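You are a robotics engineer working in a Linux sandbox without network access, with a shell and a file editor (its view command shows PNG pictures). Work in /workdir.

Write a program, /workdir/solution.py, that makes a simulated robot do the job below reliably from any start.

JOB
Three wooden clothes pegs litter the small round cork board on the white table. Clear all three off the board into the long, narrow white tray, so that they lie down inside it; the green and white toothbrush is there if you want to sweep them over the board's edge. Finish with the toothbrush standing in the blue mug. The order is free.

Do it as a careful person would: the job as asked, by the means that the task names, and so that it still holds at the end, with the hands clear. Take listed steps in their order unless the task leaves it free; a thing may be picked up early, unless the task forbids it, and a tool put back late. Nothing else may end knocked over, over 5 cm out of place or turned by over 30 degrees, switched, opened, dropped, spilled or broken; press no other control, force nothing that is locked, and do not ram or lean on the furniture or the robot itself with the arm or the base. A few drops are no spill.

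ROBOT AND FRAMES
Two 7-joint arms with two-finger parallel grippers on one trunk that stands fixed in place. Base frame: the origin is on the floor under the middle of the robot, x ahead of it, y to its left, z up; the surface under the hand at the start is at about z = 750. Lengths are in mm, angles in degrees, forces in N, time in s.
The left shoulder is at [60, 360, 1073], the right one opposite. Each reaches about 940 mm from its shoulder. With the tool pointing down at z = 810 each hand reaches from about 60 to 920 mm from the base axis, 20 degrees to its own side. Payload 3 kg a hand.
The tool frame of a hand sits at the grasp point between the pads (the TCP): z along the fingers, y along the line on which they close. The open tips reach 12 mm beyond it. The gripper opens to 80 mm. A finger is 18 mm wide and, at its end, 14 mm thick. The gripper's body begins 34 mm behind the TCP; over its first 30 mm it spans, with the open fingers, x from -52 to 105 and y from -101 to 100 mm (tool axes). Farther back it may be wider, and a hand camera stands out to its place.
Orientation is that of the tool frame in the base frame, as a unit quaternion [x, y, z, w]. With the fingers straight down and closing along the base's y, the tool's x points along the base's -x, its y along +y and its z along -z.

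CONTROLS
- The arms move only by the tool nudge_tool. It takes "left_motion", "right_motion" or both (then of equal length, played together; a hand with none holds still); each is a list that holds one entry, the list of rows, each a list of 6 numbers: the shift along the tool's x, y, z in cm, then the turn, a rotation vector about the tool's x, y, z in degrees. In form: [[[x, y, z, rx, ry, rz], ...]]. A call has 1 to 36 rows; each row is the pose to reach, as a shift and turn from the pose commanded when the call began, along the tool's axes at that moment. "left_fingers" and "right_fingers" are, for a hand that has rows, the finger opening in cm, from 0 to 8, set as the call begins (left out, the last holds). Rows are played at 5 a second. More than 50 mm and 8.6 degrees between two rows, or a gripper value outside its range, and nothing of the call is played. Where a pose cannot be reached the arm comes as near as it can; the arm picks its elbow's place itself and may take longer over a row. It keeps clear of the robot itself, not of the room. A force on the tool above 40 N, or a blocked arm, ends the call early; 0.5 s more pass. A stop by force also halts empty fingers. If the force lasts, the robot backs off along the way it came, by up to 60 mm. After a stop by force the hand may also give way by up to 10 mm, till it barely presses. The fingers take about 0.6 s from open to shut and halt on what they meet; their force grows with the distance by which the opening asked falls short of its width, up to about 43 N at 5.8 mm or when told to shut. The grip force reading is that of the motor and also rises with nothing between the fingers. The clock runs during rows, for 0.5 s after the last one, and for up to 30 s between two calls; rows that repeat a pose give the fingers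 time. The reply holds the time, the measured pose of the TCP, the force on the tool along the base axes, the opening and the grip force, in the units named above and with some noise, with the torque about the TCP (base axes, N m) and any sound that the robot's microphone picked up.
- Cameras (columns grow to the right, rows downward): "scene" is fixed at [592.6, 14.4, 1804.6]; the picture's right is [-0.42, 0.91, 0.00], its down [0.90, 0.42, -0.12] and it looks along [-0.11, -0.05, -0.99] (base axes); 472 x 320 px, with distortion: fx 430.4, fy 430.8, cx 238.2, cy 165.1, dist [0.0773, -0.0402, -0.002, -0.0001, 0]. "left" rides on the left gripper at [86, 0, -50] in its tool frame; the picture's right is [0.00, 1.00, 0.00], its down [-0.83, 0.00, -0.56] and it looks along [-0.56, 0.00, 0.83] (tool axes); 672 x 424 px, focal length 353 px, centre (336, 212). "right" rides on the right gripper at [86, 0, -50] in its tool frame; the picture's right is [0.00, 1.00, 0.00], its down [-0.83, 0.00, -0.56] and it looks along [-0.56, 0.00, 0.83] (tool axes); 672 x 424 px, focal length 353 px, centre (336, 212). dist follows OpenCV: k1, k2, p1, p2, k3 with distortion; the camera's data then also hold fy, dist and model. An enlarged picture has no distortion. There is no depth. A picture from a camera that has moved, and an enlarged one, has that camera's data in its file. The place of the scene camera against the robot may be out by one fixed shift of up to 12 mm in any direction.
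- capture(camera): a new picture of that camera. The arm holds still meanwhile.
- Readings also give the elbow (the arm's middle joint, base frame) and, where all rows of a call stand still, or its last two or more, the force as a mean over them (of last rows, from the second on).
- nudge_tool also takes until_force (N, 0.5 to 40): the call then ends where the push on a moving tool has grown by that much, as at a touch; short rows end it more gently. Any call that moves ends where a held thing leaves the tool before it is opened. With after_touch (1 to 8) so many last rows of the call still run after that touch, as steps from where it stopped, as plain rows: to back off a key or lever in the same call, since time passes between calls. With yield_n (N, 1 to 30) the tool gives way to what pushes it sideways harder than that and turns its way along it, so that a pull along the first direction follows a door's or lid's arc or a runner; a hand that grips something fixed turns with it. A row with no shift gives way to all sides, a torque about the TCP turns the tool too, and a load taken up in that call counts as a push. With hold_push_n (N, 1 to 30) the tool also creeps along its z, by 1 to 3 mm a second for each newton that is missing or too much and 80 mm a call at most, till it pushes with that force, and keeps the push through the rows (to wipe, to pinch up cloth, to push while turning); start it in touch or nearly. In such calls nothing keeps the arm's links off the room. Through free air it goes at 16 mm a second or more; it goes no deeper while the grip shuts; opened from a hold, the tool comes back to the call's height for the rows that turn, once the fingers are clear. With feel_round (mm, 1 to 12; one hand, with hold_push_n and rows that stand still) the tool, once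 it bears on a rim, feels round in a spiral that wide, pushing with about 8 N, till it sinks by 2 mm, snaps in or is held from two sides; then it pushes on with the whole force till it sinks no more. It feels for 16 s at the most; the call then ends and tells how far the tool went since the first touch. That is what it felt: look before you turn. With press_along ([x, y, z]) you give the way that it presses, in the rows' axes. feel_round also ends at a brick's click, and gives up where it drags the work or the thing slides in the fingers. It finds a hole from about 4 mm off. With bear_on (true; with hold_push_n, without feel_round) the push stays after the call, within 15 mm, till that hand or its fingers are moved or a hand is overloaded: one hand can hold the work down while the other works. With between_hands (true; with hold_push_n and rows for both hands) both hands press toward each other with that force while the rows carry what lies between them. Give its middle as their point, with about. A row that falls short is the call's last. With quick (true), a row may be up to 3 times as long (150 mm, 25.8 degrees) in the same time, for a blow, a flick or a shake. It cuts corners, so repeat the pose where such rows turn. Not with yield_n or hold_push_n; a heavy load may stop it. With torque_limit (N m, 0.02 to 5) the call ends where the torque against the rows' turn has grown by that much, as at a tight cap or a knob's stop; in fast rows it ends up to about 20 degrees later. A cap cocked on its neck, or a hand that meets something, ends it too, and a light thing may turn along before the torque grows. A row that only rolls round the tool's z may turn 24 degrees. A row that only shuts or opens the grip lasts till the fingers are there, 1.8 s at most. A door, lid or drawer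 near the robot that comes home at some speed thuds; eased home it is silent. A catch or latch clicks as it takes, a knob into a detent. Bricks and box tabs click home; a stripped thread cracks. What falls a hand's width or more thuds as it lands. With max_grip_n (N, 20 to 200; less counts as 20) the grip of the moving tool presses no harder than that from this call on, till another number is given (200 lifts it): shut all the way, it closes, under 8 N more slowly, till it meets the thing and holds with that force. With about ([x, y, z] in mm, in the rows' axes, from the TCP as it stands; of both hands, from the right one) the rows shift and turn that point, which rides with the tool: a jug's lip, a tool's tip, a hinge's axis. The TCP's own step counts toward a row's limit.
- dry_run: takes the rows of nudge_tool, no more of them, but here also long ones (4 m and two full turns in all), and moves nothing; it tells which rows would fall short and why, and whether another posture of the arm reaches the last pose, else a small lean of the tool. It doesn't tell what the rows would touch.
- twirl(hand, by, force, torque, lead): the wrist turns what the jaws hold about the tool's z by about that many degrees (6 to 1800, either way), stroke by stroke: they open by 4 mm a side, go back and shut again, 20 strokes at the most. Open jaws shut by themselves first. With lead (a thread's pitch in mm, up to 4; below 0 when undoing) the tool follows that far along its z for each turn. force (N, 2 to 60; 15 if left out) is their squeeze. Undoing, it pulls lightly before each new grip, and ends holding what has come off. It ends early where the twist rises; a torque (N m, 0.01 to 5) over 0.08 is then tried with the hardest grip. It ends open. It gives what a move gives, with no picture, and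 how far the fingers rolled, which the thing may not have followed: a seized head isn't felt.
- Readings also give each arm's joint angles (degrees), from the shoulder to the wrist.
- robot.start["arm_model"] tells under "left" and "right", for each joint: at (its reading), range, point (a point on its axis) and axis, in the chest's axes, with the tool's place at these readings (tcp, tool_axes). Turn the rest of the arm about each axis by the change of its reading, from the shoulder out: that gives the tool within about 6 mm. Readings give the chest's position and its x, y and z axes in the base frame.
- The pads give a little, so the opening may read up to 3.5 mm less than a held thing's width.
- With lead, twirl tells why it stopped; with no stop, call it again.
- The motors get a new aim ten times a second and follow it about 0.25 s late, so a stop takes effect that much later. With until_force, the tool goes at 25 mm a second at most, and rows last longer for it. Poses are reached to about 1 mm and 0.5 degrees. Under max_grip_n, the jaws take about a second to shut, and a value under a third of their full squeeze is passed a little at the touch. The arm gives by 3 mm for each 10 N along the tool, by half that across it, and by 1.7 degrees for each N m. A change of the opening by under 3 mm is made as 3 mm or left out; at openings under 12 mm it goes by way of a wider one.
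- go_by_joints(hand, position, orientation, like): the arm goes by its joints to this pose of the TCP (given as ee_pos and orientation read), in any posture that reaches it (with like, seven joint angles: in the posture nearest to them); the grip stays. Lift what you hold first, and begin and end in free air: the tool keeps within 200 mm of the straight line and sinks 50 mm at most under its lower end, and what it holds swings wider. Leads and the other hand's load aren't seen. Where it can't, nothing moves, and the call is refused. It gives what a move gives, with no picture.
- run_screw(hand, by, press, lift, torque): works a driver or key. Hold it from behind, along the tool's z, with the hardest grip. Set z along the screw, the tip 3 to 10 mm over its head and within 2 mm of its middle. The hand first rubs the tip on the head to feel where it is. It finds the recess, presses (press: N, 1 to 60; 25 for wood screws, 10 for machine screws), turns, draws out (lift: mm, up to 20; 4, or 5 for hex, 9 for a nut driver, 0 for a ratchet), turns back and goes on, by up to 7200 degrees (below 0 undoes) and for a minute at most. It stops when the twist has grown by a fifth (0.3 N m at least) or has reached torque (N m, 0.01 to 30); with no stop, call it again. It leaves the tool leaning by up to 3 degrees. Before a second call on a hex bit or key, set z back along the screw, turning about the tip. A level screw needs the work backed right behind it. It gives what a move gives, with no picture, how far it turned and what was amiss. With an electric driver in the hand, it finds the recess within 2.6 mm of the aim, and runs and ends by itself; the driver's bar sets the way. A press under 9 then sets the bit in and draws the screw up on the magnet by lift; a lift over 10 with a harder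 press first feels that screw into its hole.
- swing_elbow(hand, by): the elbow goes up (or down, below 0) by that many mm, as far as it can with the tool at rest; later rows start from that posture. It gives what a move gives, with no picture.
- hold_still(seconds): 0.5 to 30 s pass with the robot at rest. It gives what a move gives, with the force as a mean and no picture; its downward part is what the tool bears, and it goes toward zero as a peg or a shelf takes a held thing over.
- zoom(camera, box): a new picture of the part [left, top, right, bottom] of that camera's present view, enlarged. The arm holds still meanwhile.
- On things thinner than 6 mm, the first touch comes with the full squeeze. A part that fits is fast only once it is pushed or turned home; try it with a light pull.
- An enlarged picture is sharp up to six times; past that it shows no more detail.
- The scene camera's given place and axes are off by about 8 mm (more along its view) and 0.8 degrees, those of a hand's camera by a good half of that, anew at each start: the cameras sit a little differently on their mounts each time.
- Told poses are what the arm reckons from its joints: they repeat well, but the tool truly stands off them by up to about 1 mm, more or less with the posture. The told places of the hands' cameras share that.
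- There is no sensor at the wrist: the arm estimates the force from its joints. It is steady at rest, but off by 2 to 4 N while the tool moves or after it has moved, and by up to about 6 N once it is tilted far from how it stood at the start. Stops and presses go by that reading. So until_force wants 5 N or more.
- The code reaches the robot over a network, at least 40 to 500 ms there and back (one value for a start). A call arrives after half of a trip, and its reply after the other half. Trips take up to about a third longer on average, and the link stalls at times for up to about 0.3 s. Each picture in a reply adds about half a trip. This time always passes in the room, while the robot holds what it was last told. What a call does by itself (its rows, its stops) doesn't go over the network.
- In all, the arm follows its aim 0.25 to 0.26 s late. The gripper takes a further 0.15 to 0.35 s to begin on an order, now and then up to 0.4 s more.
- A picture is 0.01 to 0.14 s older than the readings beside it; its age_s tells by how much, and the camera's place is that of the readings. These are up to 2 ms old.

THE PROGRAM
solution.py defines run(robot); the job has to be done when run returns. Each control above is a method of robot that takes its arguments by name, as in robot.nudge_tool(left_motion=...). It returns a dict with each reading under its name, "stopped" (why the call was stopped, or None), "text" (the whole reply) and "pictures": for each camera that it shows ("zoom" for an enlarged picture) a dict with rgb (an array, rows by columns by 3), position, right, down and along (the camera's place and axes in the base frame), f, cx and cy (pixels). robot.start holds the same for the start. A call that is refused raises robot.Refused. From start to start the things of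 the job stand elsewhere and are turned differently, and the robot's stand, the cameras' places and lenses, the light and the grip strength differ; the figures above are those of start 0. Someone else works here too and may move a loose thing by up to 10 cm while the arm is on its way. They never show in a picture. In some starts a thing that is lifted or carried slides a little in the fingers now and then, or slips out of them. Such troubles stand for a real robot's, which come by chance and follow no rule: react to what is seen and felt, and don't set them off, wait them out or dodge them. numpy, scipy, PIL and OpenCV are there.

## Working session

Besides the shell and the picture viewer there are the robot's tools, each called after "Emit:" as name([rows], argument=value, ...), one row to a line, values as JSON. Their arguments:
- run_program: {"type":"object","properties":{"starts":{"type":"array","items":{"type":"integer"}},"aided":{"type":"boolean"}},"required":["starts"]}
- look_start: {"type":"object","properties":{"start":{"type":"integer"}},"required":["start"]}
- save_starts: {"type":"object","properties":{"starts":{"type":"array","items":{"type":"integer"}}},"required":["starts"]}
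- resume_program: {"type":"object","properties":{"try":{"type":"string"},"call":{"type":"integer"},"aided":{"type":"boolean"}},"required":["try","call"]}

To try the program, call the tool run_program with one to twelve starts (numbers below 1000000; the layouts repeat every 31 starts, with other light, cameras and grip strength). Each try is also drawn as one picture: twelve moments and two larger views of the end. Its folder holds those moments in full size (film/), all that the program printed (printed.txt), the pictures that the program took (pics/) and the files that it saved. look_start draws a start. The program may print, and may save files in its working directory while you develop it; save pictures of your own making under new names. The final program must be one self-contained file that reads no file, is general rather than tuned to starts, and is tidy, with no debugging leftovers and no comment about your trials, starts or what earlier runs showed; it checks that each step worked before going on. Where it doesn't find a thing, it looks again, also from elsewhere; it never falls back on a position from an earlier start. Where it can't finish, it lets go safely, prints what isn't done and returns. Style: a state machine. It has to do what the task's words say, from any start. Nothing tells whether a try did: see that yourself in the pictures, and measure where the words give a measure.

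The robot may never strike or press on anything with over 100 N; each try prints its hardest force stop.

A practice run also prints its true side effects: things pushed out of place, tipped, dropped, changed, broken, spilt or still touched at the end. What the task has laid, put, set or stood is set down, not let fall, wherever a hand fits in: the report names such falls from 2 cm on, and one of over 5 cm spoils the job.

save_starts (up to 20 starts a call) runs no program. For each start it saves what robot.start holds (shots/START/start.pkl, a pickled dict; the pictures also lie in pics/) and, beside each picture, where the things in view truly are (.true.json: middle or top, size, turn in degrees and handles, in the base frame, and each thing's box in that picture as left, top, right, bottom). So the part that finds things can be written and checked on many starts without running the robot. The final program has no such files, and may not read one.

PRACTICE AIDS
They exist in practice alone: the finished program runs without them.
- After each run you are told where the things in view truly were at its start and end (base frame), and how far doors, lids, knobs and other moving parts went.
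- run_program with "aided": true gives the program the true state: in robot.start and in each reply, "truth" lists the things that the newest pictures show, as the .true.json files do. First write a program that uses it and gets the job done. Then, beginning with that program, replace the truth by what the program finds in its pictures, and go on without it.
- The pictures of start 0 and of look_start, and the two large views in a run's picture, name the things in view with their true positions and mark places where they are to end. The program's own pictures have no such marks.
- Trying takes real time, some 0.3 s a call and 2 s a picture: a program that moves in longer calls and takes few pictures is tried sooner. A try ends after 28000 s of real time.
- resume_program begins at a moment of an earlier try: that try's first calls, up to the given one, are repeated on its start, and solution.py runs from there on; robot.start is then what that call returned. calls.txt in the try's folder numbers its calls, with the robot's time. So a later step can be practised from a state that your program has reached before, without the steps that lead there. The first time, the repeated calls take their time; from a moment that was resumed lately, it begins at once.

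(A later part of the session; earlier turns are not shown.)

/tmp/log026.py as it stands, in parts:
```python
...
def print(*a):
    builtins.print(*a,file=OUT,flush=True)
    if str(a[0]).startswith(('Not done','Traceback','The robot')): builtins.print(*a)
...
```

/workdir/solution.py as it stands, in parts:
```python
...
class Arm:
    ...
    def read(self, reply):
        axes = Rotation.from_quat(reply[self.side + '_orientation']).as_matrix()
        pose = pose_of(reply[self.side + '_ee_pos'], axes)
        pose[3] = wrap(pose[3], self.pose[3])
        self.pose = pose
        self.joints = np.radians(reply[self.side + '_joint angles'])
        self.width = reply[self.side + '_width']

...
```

View /workdir/runs/029_start252/film.png

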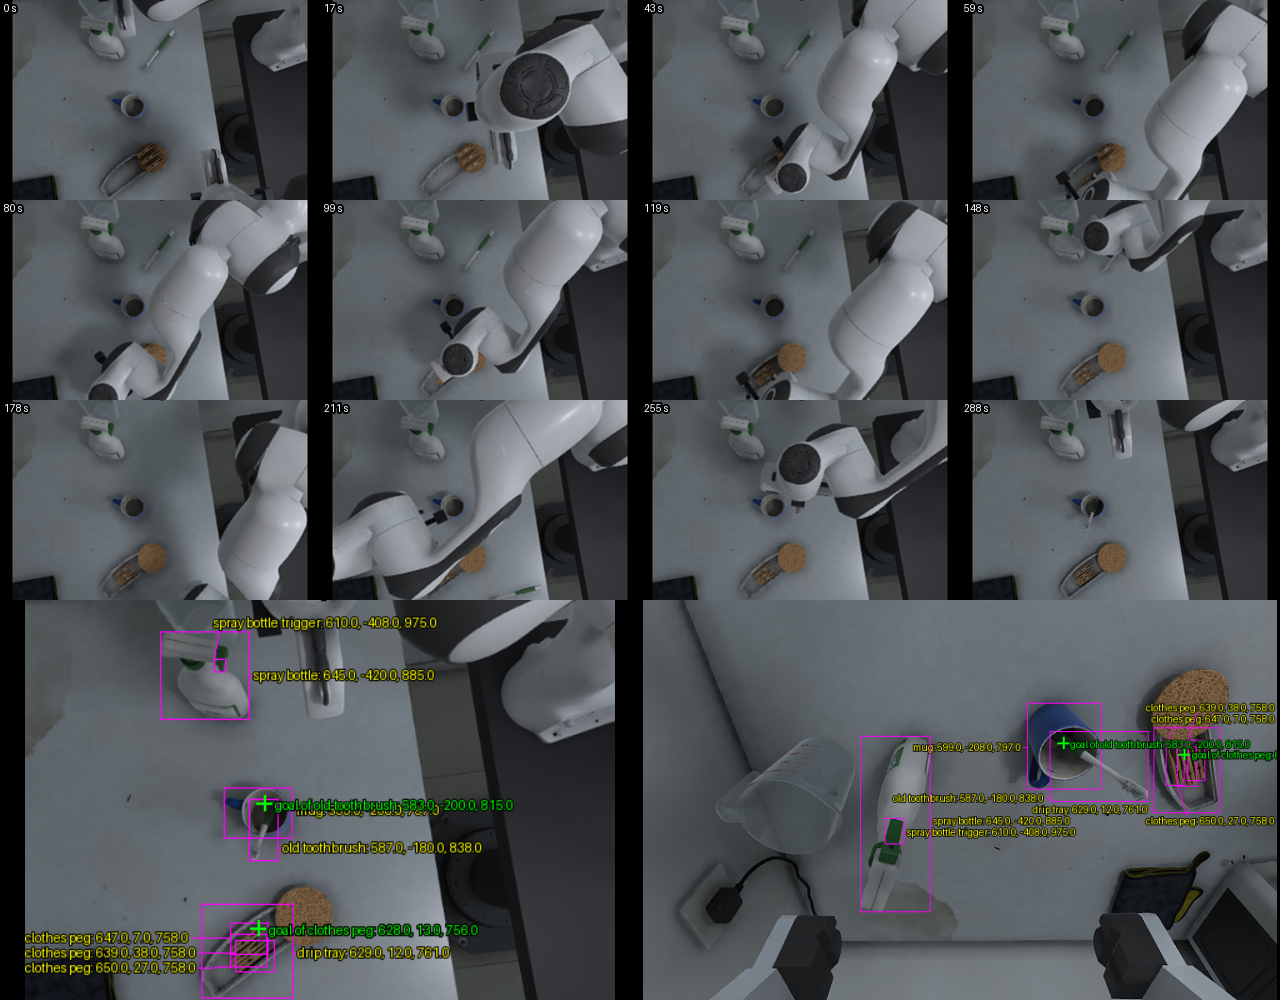

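```bash
cd /workdir && grep -il "not done" runs/*/printed.txt; echo; for f in $(grep -il "not done" runs/011*/printed.txt); do echo == $f; tail -25 $f | cut -c1-200; done; ls runs | grep '^011'
```

```text
runs/006_start3/printed.txt
runs/007_start1/printed.txt
runs/010_start1/printed.txt
runs/010_start12/printed.txt
runs/010_start3/printed.txt
runs/011_start20/printed.txt
runs/011_start32/printed.txt
runs/012_start35/printed.txt
runs/012_start36/printed.txt
runs/013_start101/printed.txt
runs/013_start110/printed.txt
runs/013_start93/printed.txt
runs/013_start98/printed.txt
runs/019_start66/printed.txt
runs/021_start139/printed.txt
runs/023_start84/printed.txt
runs/027_start201/printed.txt
runs/027_start204/printed.txt
runs/027_start221/printed.txt
runs/027_start224/printed.txt
runs/027_start70/printed.txt

== runs/011_start20/printed.txt
Not done: the toothbrush was not seen standing in the mug.
== runs/011_start32/printed.txt
Not done: the toothbrush was not seen standing in the mug.
011_start20
011_start21
011_start22
011_start23
011_start24
011_start25
011_start27
011_start29
011_start32
011_start34
011_start43
011_start61
```

```bash
cd /workdir && for r in $(ls runs | cut -d_ -f1 | sort -u); do n=$(ls -d runs/${r}_* | wc -l); d=$(ls -d runs/${r}_* | head -1); echo "$r n=$n files=$(ls $d | tr '\n' ',') lines=$(wc -l < $d/solution.py) truth_in_code=$(grep -c truth $d/solution.py) truejson=$(ls runs/${r}_*/pics 2>/dev/null | grep -c true) notdone=$(grep -il 'not done' runs/${r}_*/printed.txt | wc -l) printed=$(cat runs/${r}_*/printed.txt | wc -l) :: $(ls -d runs/${r}_* | sed 's/.*_//' | tr '\n' ' ')"; done; ls dev; cat dev/build.sh
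```

```text
003 n=1 files=calls.txt,film,film.png,log.pkl,pics,printed.txt,solution.py, lines=69 truth_in_code=3 truejson=0 notdone=0 printed=23 :: start0 
004 n=3 files=calls.txt,film,film.png,log.pkl,pics,printed.txt,solution.py, lines=58 truth_in_code=3 truejson=0 notdone=0 printed=3 :: start18 start2 start28 
005 n=2 files=calls.txt,film,film.png,log.pkl,pics,printed.txt,solution.py, lines=83 truth_in_code=5 truejson=0 notdone=0 printed=86 :: start10 start26 
006 n=2 files=calls.txt,film,film.png,log.pkl,pics,printed.txt,solution.py, lines=1101 truth_in_code=2 truejson=0 notdone=1 printed=123 :: start3 start30 
007 n=12 files=calls.txt,film,film.png,log.pkl,pics,printed.txt,solution.py,trace.txt, lines=1122 truth_in_code=2 truejson=0 notdone=1 printed=1 :: start0 start1 start13 start15 start16 start17 start19 start2 start28 start4 start5 start6 
008 n=1 files=calls.txt,film,film.png,pics,printed.txt,solution.py, lines=7 truth_in_code=2 truejson=0 notdone=0 printed=3 :: start6 
009 n=1 files=calls.txt,film,film.png,pics,printed.txt,solution.py, lines=7 truth_in_code=2 truejson=0 notdone=0 printed=3 :: start0 
010 n=8 files=calls.txt,film,film.png,log.pkl,pics,printed.txt,solution.py,trace.txt, lines=1722 truth_in_code=2 truejson=0 notdone=3 printed=3 :: start1 start11 start12 start14 start3 start7 start8 start9 
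011 n=12 files=calls.txt,film,film.png,log.pkl,pics,printed.txt,solution.py,trace.txt, lines=1723 truth_in_code=2 truejson=0 notdone=2 printed=2 :: start20 start21 start22 start23 start24 start25 start27 start29 start32 start34 start43 start61 
012 n=8 files=calls.txt,film,film.png,log.pkl,pics,printed.txt,solution.py,trace.txt, lines=1828 truth_in_code=2 truejson=0 notdone=2 printed=2 :: start31 start33 start35 start36 start38 start40 start44 start61 
013 n=8 files=calls.txt,film,film.png,log.pkl,pics,printed.txt,solution.py,trace.txt, lines=1851 truth_in_code=2 truejson=0 notdone=4 printed=5 :: start101 start105 start110 start116 start93 start95 start97 start98 
014 n=12 files=calls.txt,film,film.png,log.pkl,pics,printed.txt,solution.py,trace.txt, lines=1831 truth_in_code=2 truejson=0 notdone=0 printed=0 :: start45 start46 start47 start48 start49 start50 start51 start52 start53 start54 start55 start56 
015 n=2 files=calls.txt,film,film.png,log.pkl,pics,printed.txt,solution.py,trace.txt, lines=1901 truth_in_code=2 truejson=0 notdone=0 printed=0 :: start21 start26 
016 n=1 files=calls.txt,film,film.png,log.pkl,pics,printed.txt,solution.py,trace.txt, lines=1907 truth_in_code=2 truejson=0 notdone=0 printed=0 :: start21 
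017 n=1 files=calls.txt,film,film.png,log.pkl,pics,printed.txt,solution.py,trace.txt, lines=1908 truth_in_code=2 truejson=0 notdone=0 printed=0 :: start21 
018 n=2 files=calls.txt,film,film.png,log.pkl,pics,printed.txt,solution.py,trace.txt, lines=1919 truth_in_code=2 truejson=0 notdone=0 printed=0 :: start21 start26 
019 n=12 files=calls.txt,film,film.png,log.pkl,pics,printed.txt,solution.py,trace.txt, lines=1899 truth_in_code=2 truejson=0 notdone=1 printed=1 :: start57 start58 start59 start60 start62 start63 start64 start65 start66 start67 start68 start69 
020 n=2 files=calls.txt,film,film.png,log.pkl,pics,printed.txt,solution.py,trace.txt, lines=1925 truth_in_code=2 truejson=0 notdone=0 printed=0 :: start21 start26 
021 n=12 files=calls.txt,film,film.png,log.pkl,pics,printed.txt,solution.py,trace.txt, lines=1945 truth_in_code=2 truejson=0 notdone=1 printed=1 :: start124 start125 start127 start128 start130 start133 start136 start139 start142 start145 start150 start153 
022 n=12 files=calls.txt,film,film.png,log.pkl,pics,printed.txt,solution.py,trace.txt, lines=1934 truth_in_code=2 truejson=0 notdone=0 printed=0 :: start159 start70 start71 start72 start73 start74 start75 start76 start77 start78 start79 start80 
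023 n=12 files=calls.txt,film,film.png,pics,printed.txt,solution.py, lines=1872 truth_in_code=0 truejson=0 notdone=1 printed=1 :: start81 start82 start83 start84 start85 start86 start87 start88 start89 start90 start91 start92 
024 n=4 files=calls.txt,film,film.png,log.pkl,pics,printed.txt,solution.py,trace.txt, lines=1952 truth_in_code=2 truejson=0 notdone=0 printed=0 :: start33 start54 start8 start84 
025 n=12 files=calls.txt,film,film.png,log.pkl,pics,printed.txt,solution.py,trace.txt, lines=1945 truth_in_code=2 truejson=0 notdone=0 printed=0 :: start200 start201 start202 start203 start204 start205 start206 start207 start208 start209 start210 start211 
026 n=12 files=calls.txt,film,film.png,log.pkl,pics,printed.txt,solution.py,trace.txt, lines=1944 truth_in_code=2 truejson=0 notdone=0 printed=0 :: start217 start218 start219 start220 start221 start222 start223 start224 start225 start226 start227 start228 
027 n=5 files=calls.txt,film,film.png,log.pkl,pics,printed.txt,solution.py,trace.txt, lines=1955 truth_in_code=2 truejson=0 notdone=5 printed=6 :: start201 start204 start221 start224 start70 
028 n=12 files=calls.txt,film,film.png,pics,printed.txt,solution.py, lines=1881 truth_in_code=0 truejson=0 notdone=0 printed=0 :: start229 start230 start233 start241 start242 start243 start244 start245 start246 start247 start271 start332 
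029 n=12 files=calls.txt,film,film.png,pics,printed.txt,solution.py, lines=1881 truth_in_code=0 truejson=0 notdone=0 printed=0 :: start248 start249 start250 start251 start252 start253 start254 start255 start256 start257 start258 start259 
ba.py
base.py
build.sh
c66.py
cal.pkl
d2.py
dr.py
dragtest.py
drops.py
e.py
edge.py
ex1.py
ex2.py
ex3.py
f2.py
f3.py
fake.py
fcal.py
fcal2.py
grasptest.py
hard.pkl
hard.py
hard2.py
hard3.py
hard4.py
hard5.py
hard6.py
hard7.py
held1.py
held2.py
held3.py
held4.py
held5.py
held6.py
heldset.py
hov.py
hov2.py
ik0.py
inject.py
jug.py
lib.py
logger.py
m32.py
m36.py
m61.py
mm.py
mont.py
mv.pkl
mv.py
mv2.py
mv3.py
mv4.py
old
pad.py
pad2.py
r110.py
r20.py
r31.py
r35.py
r93.py
raw.py
rect.py
rel.py
s84.py
s84b.py
show.py
showlog.py
sp.py
startcal.pkl
stub.py
t1.py
t2.py
t_band.py
t_bm.py
t_br.py
t_edge.py
t_elb.py
t_held.py
t_hov.py
t_jug.py
t_over.py
t_peg.py
t_peg2.py
t_rest.py
t_rest2.py
t_rim.py
t_sur.py
t_tray.py
t_tray2.py
t_tray3.py
t_tray4.py
t_tray5.py
tab.py
tr.sh
tray3.pkl
tray5.pkl
trayset.py
truth.py
v1.py
v10.py
v11.py
v12.py
v2.py
v3.py
v4.py
v5.py
v6.py
v7.py
v8.py
v9.py
#!/bin/bash
cd /workdir
case $1 in
inject) cat src/*.py dev/logger.py dev/inject.py > solution.py; echo "$2" >> solution.py;;
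log) cat src/*.py dev/logger.py > solution.py;;
final) cat src/*.py > solution.py;;
esac
python -m py_compile solution.py && wc -l solution.py
```

```bash
cd /workdir && cat > /tmp/ends.py <<'E'
import sys, cv2, numpy as np
out=sys.argv[1]; ims=[]
for d in sys.argv[2:]:
    im=cv2.imread(f'runs/{d}/film.png')[600:,:640]; im=cv2.resize(im,(512,320),interpolation=cv2.INTER_AREA)
    cv2.putText(im,d,(5,18),0,0.6,(255,255,255),2); ims.append(im)
while len(ims)%3: ims.append(np.zeros_like(ims[0]))
cv2.imwrite(out,np.vstack([np.hstack(ims[i:i+3]) for i in range(0,len(ims),3)]))
E
python3 /tmp/ends.py /tmp/ends.png 011_start20 011_start32 012_start35 012_start36 013_start101 013_start110 013_start93 013_start98 019_start66 021_start139 023_start84
```

```text
(no output)
```

View /tmp/ends.png

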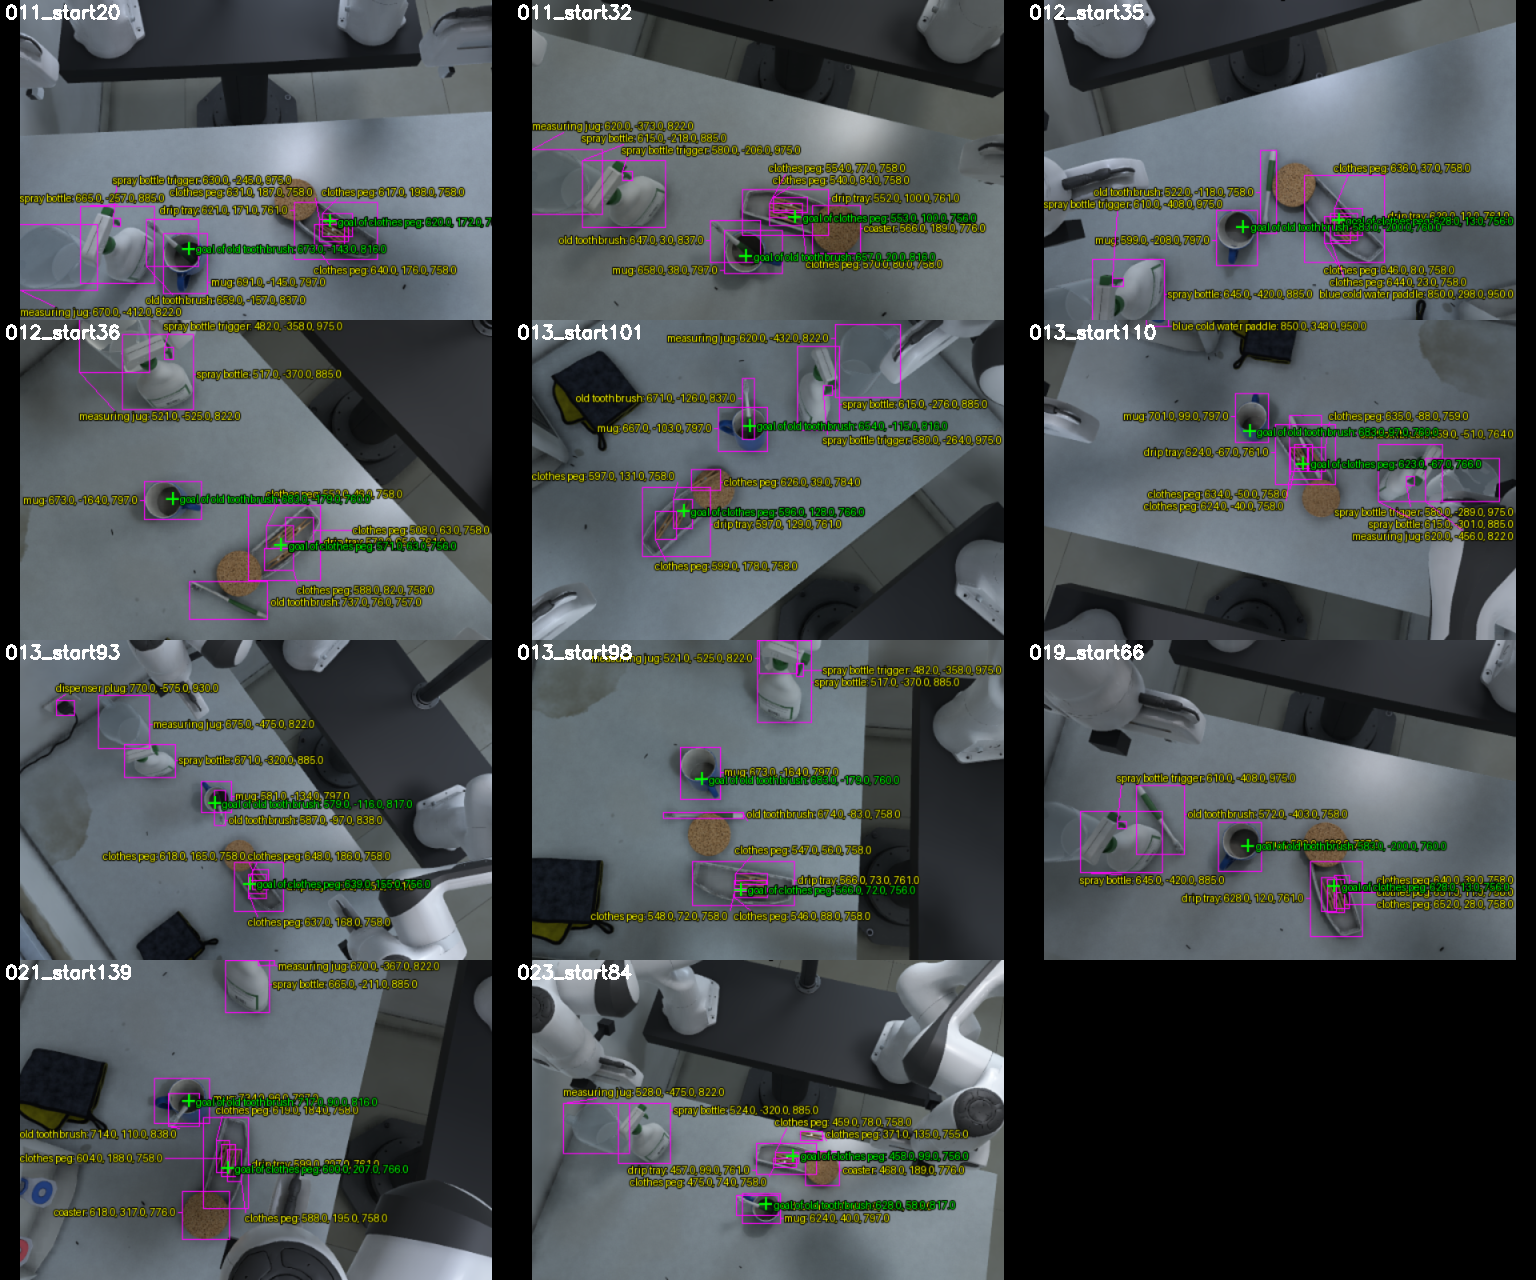

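```bash
cd /workdir && python3 - <<'E'
import glob, pickle, os
for r in sorted({os.path.basename(d)[:3] for d in glob.glob('runs/*')}):
    ds=sorted(glob.glob(f'runs/{r}_*')); d=ds[0]
    src=open(d+'/solution.py').read()
    aided=None
    if os.path.exists(d+'/log.pkl'):
        raw=open(d+'/log.pkl','rb').read()
        aided = b'clothes peg' in raw
    print(r,len(ds),'aided',aided,'| last line:',src.strip().splitlines()[-1][:110])
E
cat dev/inject.py | head -40; echo; cut -c1-170 runs/011_start61/trace.txt | tail -40
```

```text
003 1 aided True | last line:     b.save()
004 3 aided True | last line:     b.save()
005 2 aided True | last line:     b.save()
006 2 aided True | last line:     print('   held centre',o(t['centre']),'handle',o(t['handles'][0]),'nominal',np.round(held.points([[0,0,0],
007 12 aided True | last line:     print('   held centre',o(t['centre']),'handle',o(t['handles'][0]),'nominal',np.round(held.points([[0,0,0],
008 1 aided None | last line:     print([ (t['name'],t['centre'],t.get('yaw'),t.get('handles')) for t in r.get('truth',[]) if 'brush' in t['
009 1 aided None | last line:     print([ (t['name'],t['centre'],t.get('yaw'),t.get('handles')) for t in r.get('truth',[]) if 'brush' in t['
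010 8 aided True | last line:     pickle.dump(LOG,open('log.pkl','wb'))
011 12 aided False | last line:     pickle.dump(LOG,open('log.pkl','wb'))
012 8 aided True | last line: KINDS=['board','tray','beside','mug']; SALT=0
013 8 aided True | last line: SALT=1; PEG_DROP=0.2
014 12 aided False | last line:     pickle.dump(LOG,open('log.pkl','wb'))
015 2 aided True | last line: Job.choose_grasp=choose_grasp
016 1 aided True | last line: Arm.move=mv
017 1 aided True | last line: Arm.move=mv
018 2 aided True | last line: Arm.move=mv
019 12 aided False | last line:     pickle.dump(LOG,open('log.pkl','wb'))
020 2 aided True | last line: Arm.grip=g
021 12 aided True | last line: SALT=7; PEG_DROP=0.15; BRUSH_DROPS=2
022 12 aided False | last line:     pickle.dump(LOG,open('log.pkl','wb'))
023 12 aided None | last line:     Job(robot).run()
024 4 aided False | last line:     return t
025 12 aided False | last line:     pickle.dump(LOG,open('log.pkl','wb'))
026 12 aided False | last line:     pickle.dump(LOG,open('log.pkl','wb'))
027 5 aided True | last line: Job.check_mug=lambda self: State.FINISH
028 12 aided None | last line:     Job(robot).run()
029 12 aided None | last line:     Job(robot).run()

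# development only: let go of things on purpose, to practise the recovery
BRUSH_DROPS, PEG_DROP = 3, 0.35
MOST_BRUSH_LOOKS, MOST_PEG_LOOKS = 30, 30
_look_at_mug, _place_peg = Job.look_at_mug, Job.place_peg
def _rng(job):
    if not hasattr(job,'rng'): job.rng=np.random.default_rng(int(job.robot.start['pictures']['left']['rgb'].sum())+SALT); job.drops=0; job.pdrops=0
    return job.rng
def look_at_mug(job):
    rng=_rng(job); arm=job.arm; r=job.room
    if job.drops>=BRUSH_DROPS: return _look_at_mug(job)
    for k in range(60):
        if k%20==0: kind=rng.choice(KINDS)
        c={'board':r.board,'tray':r.tray.points([40,0,0]),'beside':r.tray.points([rng.uniform(-150,100),rng.choice([-65,70]),0]),'mug':r.mug.centre+heading(rng.uniform(120,240))*80,'open':arm.pose[:3]+[80,0,0]}[kind][:2]+rng.normal(0,20,2)
        p=arm.unwound(np.array([*c,rng.uniform(830,940),arm.pose[3]+rng.uniform(-90,90),rng.uniform(5,25),0])); p[:2]-=(placed(job.held.centre[None],p)[0]-p[:3])[:2]
        leg=Leg(p,arm.width,False,brush_balls(job.held))
        if r.clearance(arm,p,leg)>15 and r.feasible(arm,[leg]) and job.travel(leg,25.): break
    job.drops+=1; print('  ** DROP',kind,np.round(arm.pose)); arm.grip(20.); arm.grip(0.)
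    return job.brush_lost()
def place_peg(job):
    rng=_rng(job); arm=job.arm; plan=job.plan
    if job.pdrops<3 and rng.random()<PEG_DROP:
        job.pdrops+=1; f=rng.uniform(0.1,1); arm.move(plan.lifted,plan.lifted*(1-f)+plan.over*f+np.r_[rng.normal(0,4,2),0,rng.normal(0,6),0,0],step=20.)
        print('  ** PEG DROP',round(f,2)); job.let_go(min(arm.width+8,80)); return State.CHOOSE_TASK
    return _place_peg(job)
Job.look_at_mug, Job.place_peg = look_at_mug, place_peg
KINDS=['board','tray','beside','mug']; SALT=0

  0     0s SURVEY -> CHOOSE_TASK right [482, -419, 1170, 0, -10, 0] w79.9 cpu 2.8 by [[600, -1134], [613, -327], [616, -465], [989, 400], [839, 400]] front 296.0 mug [669
 20    28s LOOK_AT_PEGS -> PICK_PEG right [697, 36, 930, -5, 5, 0] w79.9 cpu 2.7 tray [676, 16, 85] 0[-86, 5, 784, -1, 0] 0[-85, 33, 784, -1, 0] 0[-86, -22, 784, -1, 0] (
 26    41s PICK_PEG -> PLACE_PEG right [637, -66, 796, 174, 28, 0] w71.3 cpu 0.1 
 33    58s PLACE_PEG -> CHOOSE_TASK right [657, 36, 813, 175, 28, 0] w77.2 cpu 0.0 
 40    72s LOOK_AT_PEGS -> PICK_PEG right [630, -60, 929, -5, 5, 0] w79.9 cpu 3.3 tray [673, 16, 86] 0[19, 19, 758, 0, 0] 0[-86, -22, 784, -1, 0] 0[-86, 5, 784, -1, 0] (0
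 47    84s PICK_PEG -> PLACE_PEG right [693, -40, 794, 85, 15, 0] w11.2 cpu 0.1 
 54   100s PLACE_PEG -> CHOOSE_TASK right [667, -10, 819, -94, 15, 0] w17.1 cpu 0.1 
 62   120s LOOK_AT_PEGS -> PICK_PEG right [628, -60, 929, -4, 5, 0] w79.9 cpu 6.7 tray [673, 16, 86] 0[19, 19, 758, 0, 0] 0[7, 6, 758, -179, 0] 0[-101, 6, 784, -3, 0] (0,
 68   128s PICK_PEG -> PLACE_PEG right [659, -85, 795, 83, 15, 0] w11.2 cpu 0.1 
 74   146s PLACE_PEG -> CHOOSE_TASK right [682, 17, 834, 86, 15, 0] w17.3 cpu 0.0 
 81   160s LOOK_AT_PEGS -> CHOOSE_TASK right [627, -61, 930, -5, 5, 0] w79.9 cpu 2.6 tray [673, 16, 86] 0[19, 19, 758, -1, 0] 0[1, -7, 758, 0, 0] 0[7, 6, 758, -179, 0]
 87   168s LOOK_AT_BRUSH -> CHOOSE_GRASP right [561, 23, 944, 33, 25, 0] w79.9 cpu 0.4 brush [511, -58, 754, 172, 0] done False
 93   179s CHOOSE_GRASP -> PICK_BRUSH right [561, 23, 944, 33, 25, 0] w79.9 cpu 0.5 plan_brush [487, -55, 766, 172, 28, 0]
 93   179s PICK_BRUSH -> LOOK_AT_MUG right [487, -54, 790, 173, 28, 0] w8.3 cpu 0.1 
  !! call 103 LOOK_AT_MUG stopped in row 21 (right hand): the held thing left the tool; the commanded pose is now the measured one [604.2, -69.2, 919.4] [1.2, 1.1, -2.4] 
  !! call 103 ['heard: thud']
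102   197s LOOK_AT_MUG -> CHECK_MUG right [604, -69, 965, 48, 11, 0] w25.9 cpu 0.4 mug [669, -172, 2] held [16, 0, 21, -28]
106   207s CHECK_MUG -> CHOOSE_TASK right [691, -218, 1039, 17, 5, 0] w79.9 cpu 0.6 brush [585, -87, 754, 71, 0] done False
112   214s LOOK_AT_PEGS -> CHOOSE_TASK right [694, 36, 930, -4, 5, 0] w79.9 cpu 2.3 tray [673, 16, 86] 0[19, 20, 758, -1, 0] 0[1, -7, 758, 0, 0] 0[7, 6, 758, -179, 0]
118   222s LOOK_AT_BRUSH -> CHOOSE_GRASP right [616, -140, 945, 26, 25, 0] w79.9 cpu 0.3 brush [585, -87, 754, 71, 0] done False
124   232s CHOOSE_GRASP -> PICK_BRUSH right [480, -341, 1179, 0, 0, 0] w79.9 cpu 0.5 plan_shift [572, -125, 763, 21, 0, 0]
125   237s PICK_BRUSH -> LAY_BRUSH right [573, -126, 788, 21, 0, 0] w14.0 cpu 0.1 
134   255s LAY_BRUSH -> CHOOSE_TASK right [395, 0, 808, 0, 0, 0] w40.1 cpu 0.2 brush [436, 0, 754, 0, 0] done False
140   268s LOOK_AT_BRUSH -> CHOOSE_GRASP right [510, 18, 944, 45, 25, 0] w79.9 cpu 0.3 brush [436, 0, 754, 0, 0] done False
146   276s CHOOSE_GRASP -> PICK_BRUSH right [510, 18, 944, 45, 25, 0] w79.9 cpu 0.4 plan_brush [460, 0, 766, 0, 28, 0]
146   276s PICK_BRUSH -> LOOK_AT_MUG right [460, 1, 788, 1, 28, 0] w8.6 cpu 0.1 
155   291s LOOK_AT_MUG -> CARRY_BRUSH right [677, -82, 1000, -30, 0, 0] w8.6 cpu 0.6 mug [669, -173, 2] held [17, -1, 20, -24]
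158   296s CARRY_BRUSH -> STAND_BRUSH right [644, -167, 976, 166, -40, 0] w8.5 cpu 0.8 mug [669, -173, 2] held [16, 0, 20, -25]
162   307s STAND_BRUSH -> CHECK_MUG right [687, -178, 923, 165, -40, 0] w25.6 cpu 0.1 
169   324s CHECK_MUG -> CHOOSE_TASK right [605, -140, 1039, 17, 5, 0] w79.9 cpu 0.8 brush [643, -165, 846, 164, 64] done True
176   341s FINISH -> None right [480, -340, 1180, 0, 0, 0] w79.9 cpu 0.0 
```

```bash
cd /workdir && python3 /tmp/ends.py /tmp/ends2.png $(ls runs | grep '^011')
```

```text
(no output)
```

View /tmp/ends2.png

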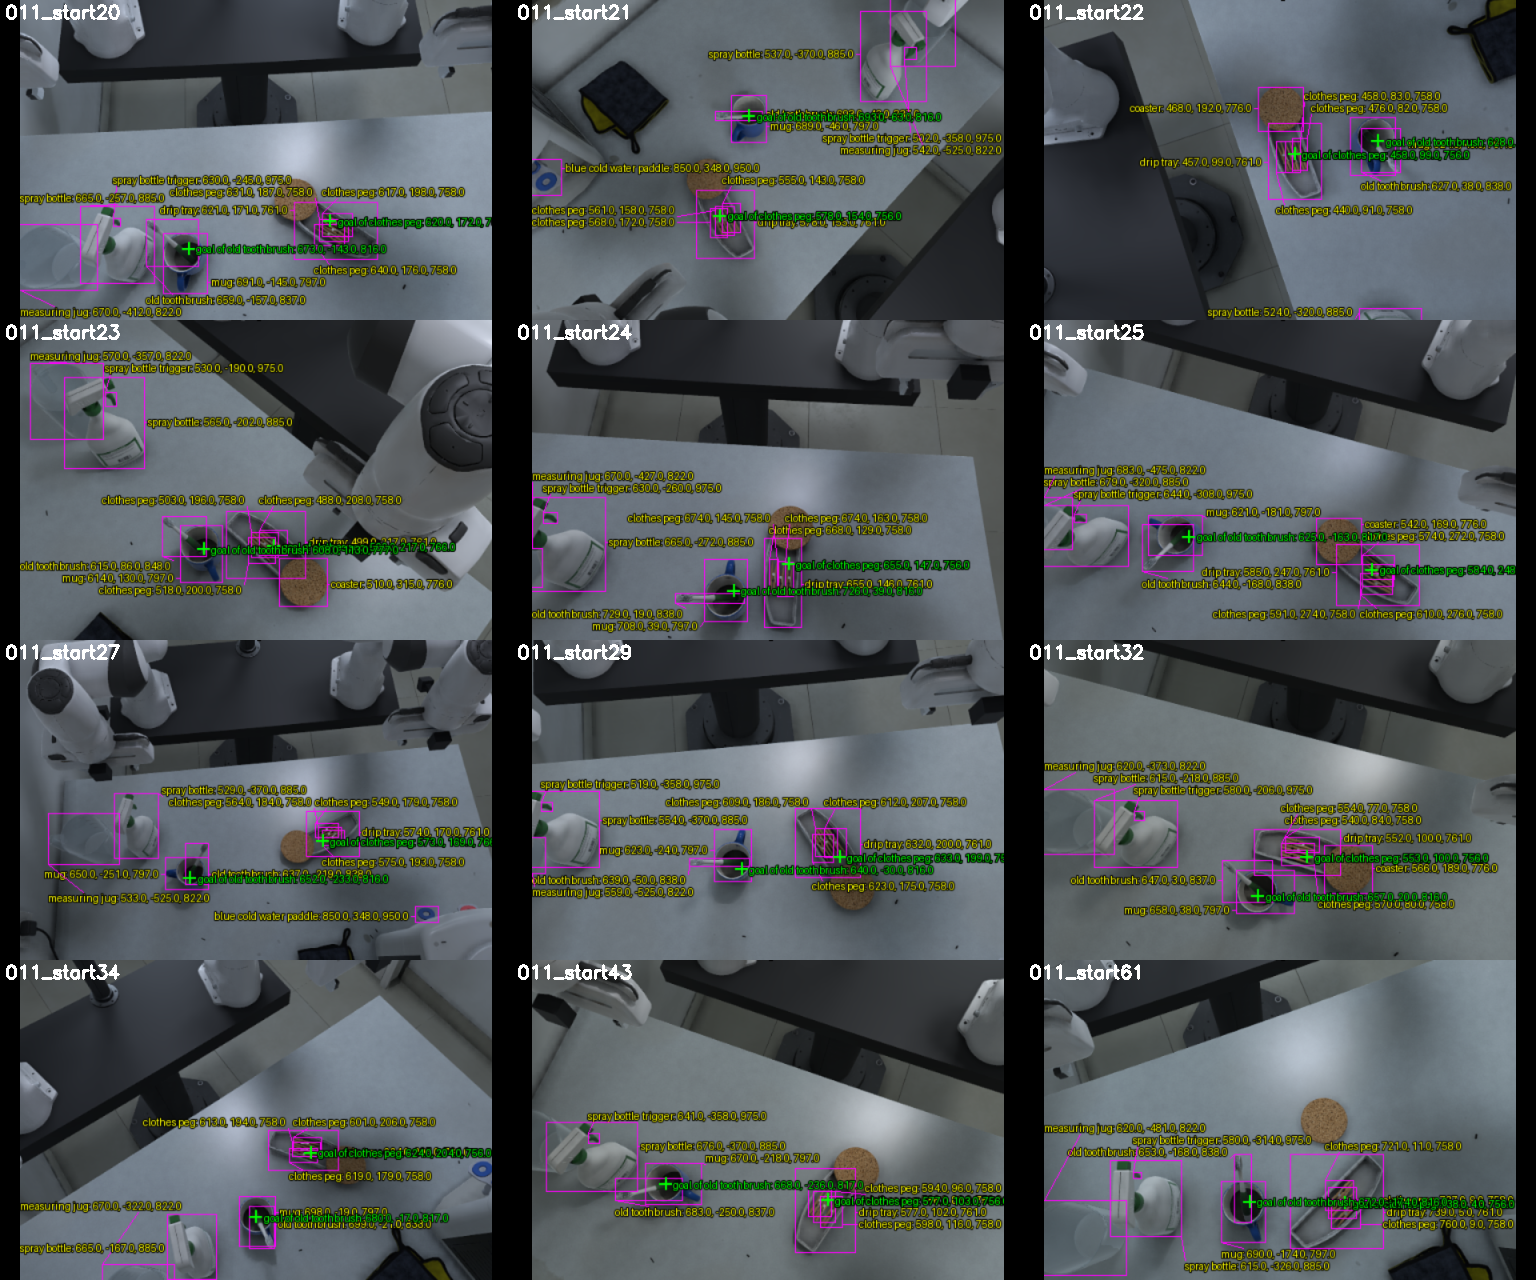

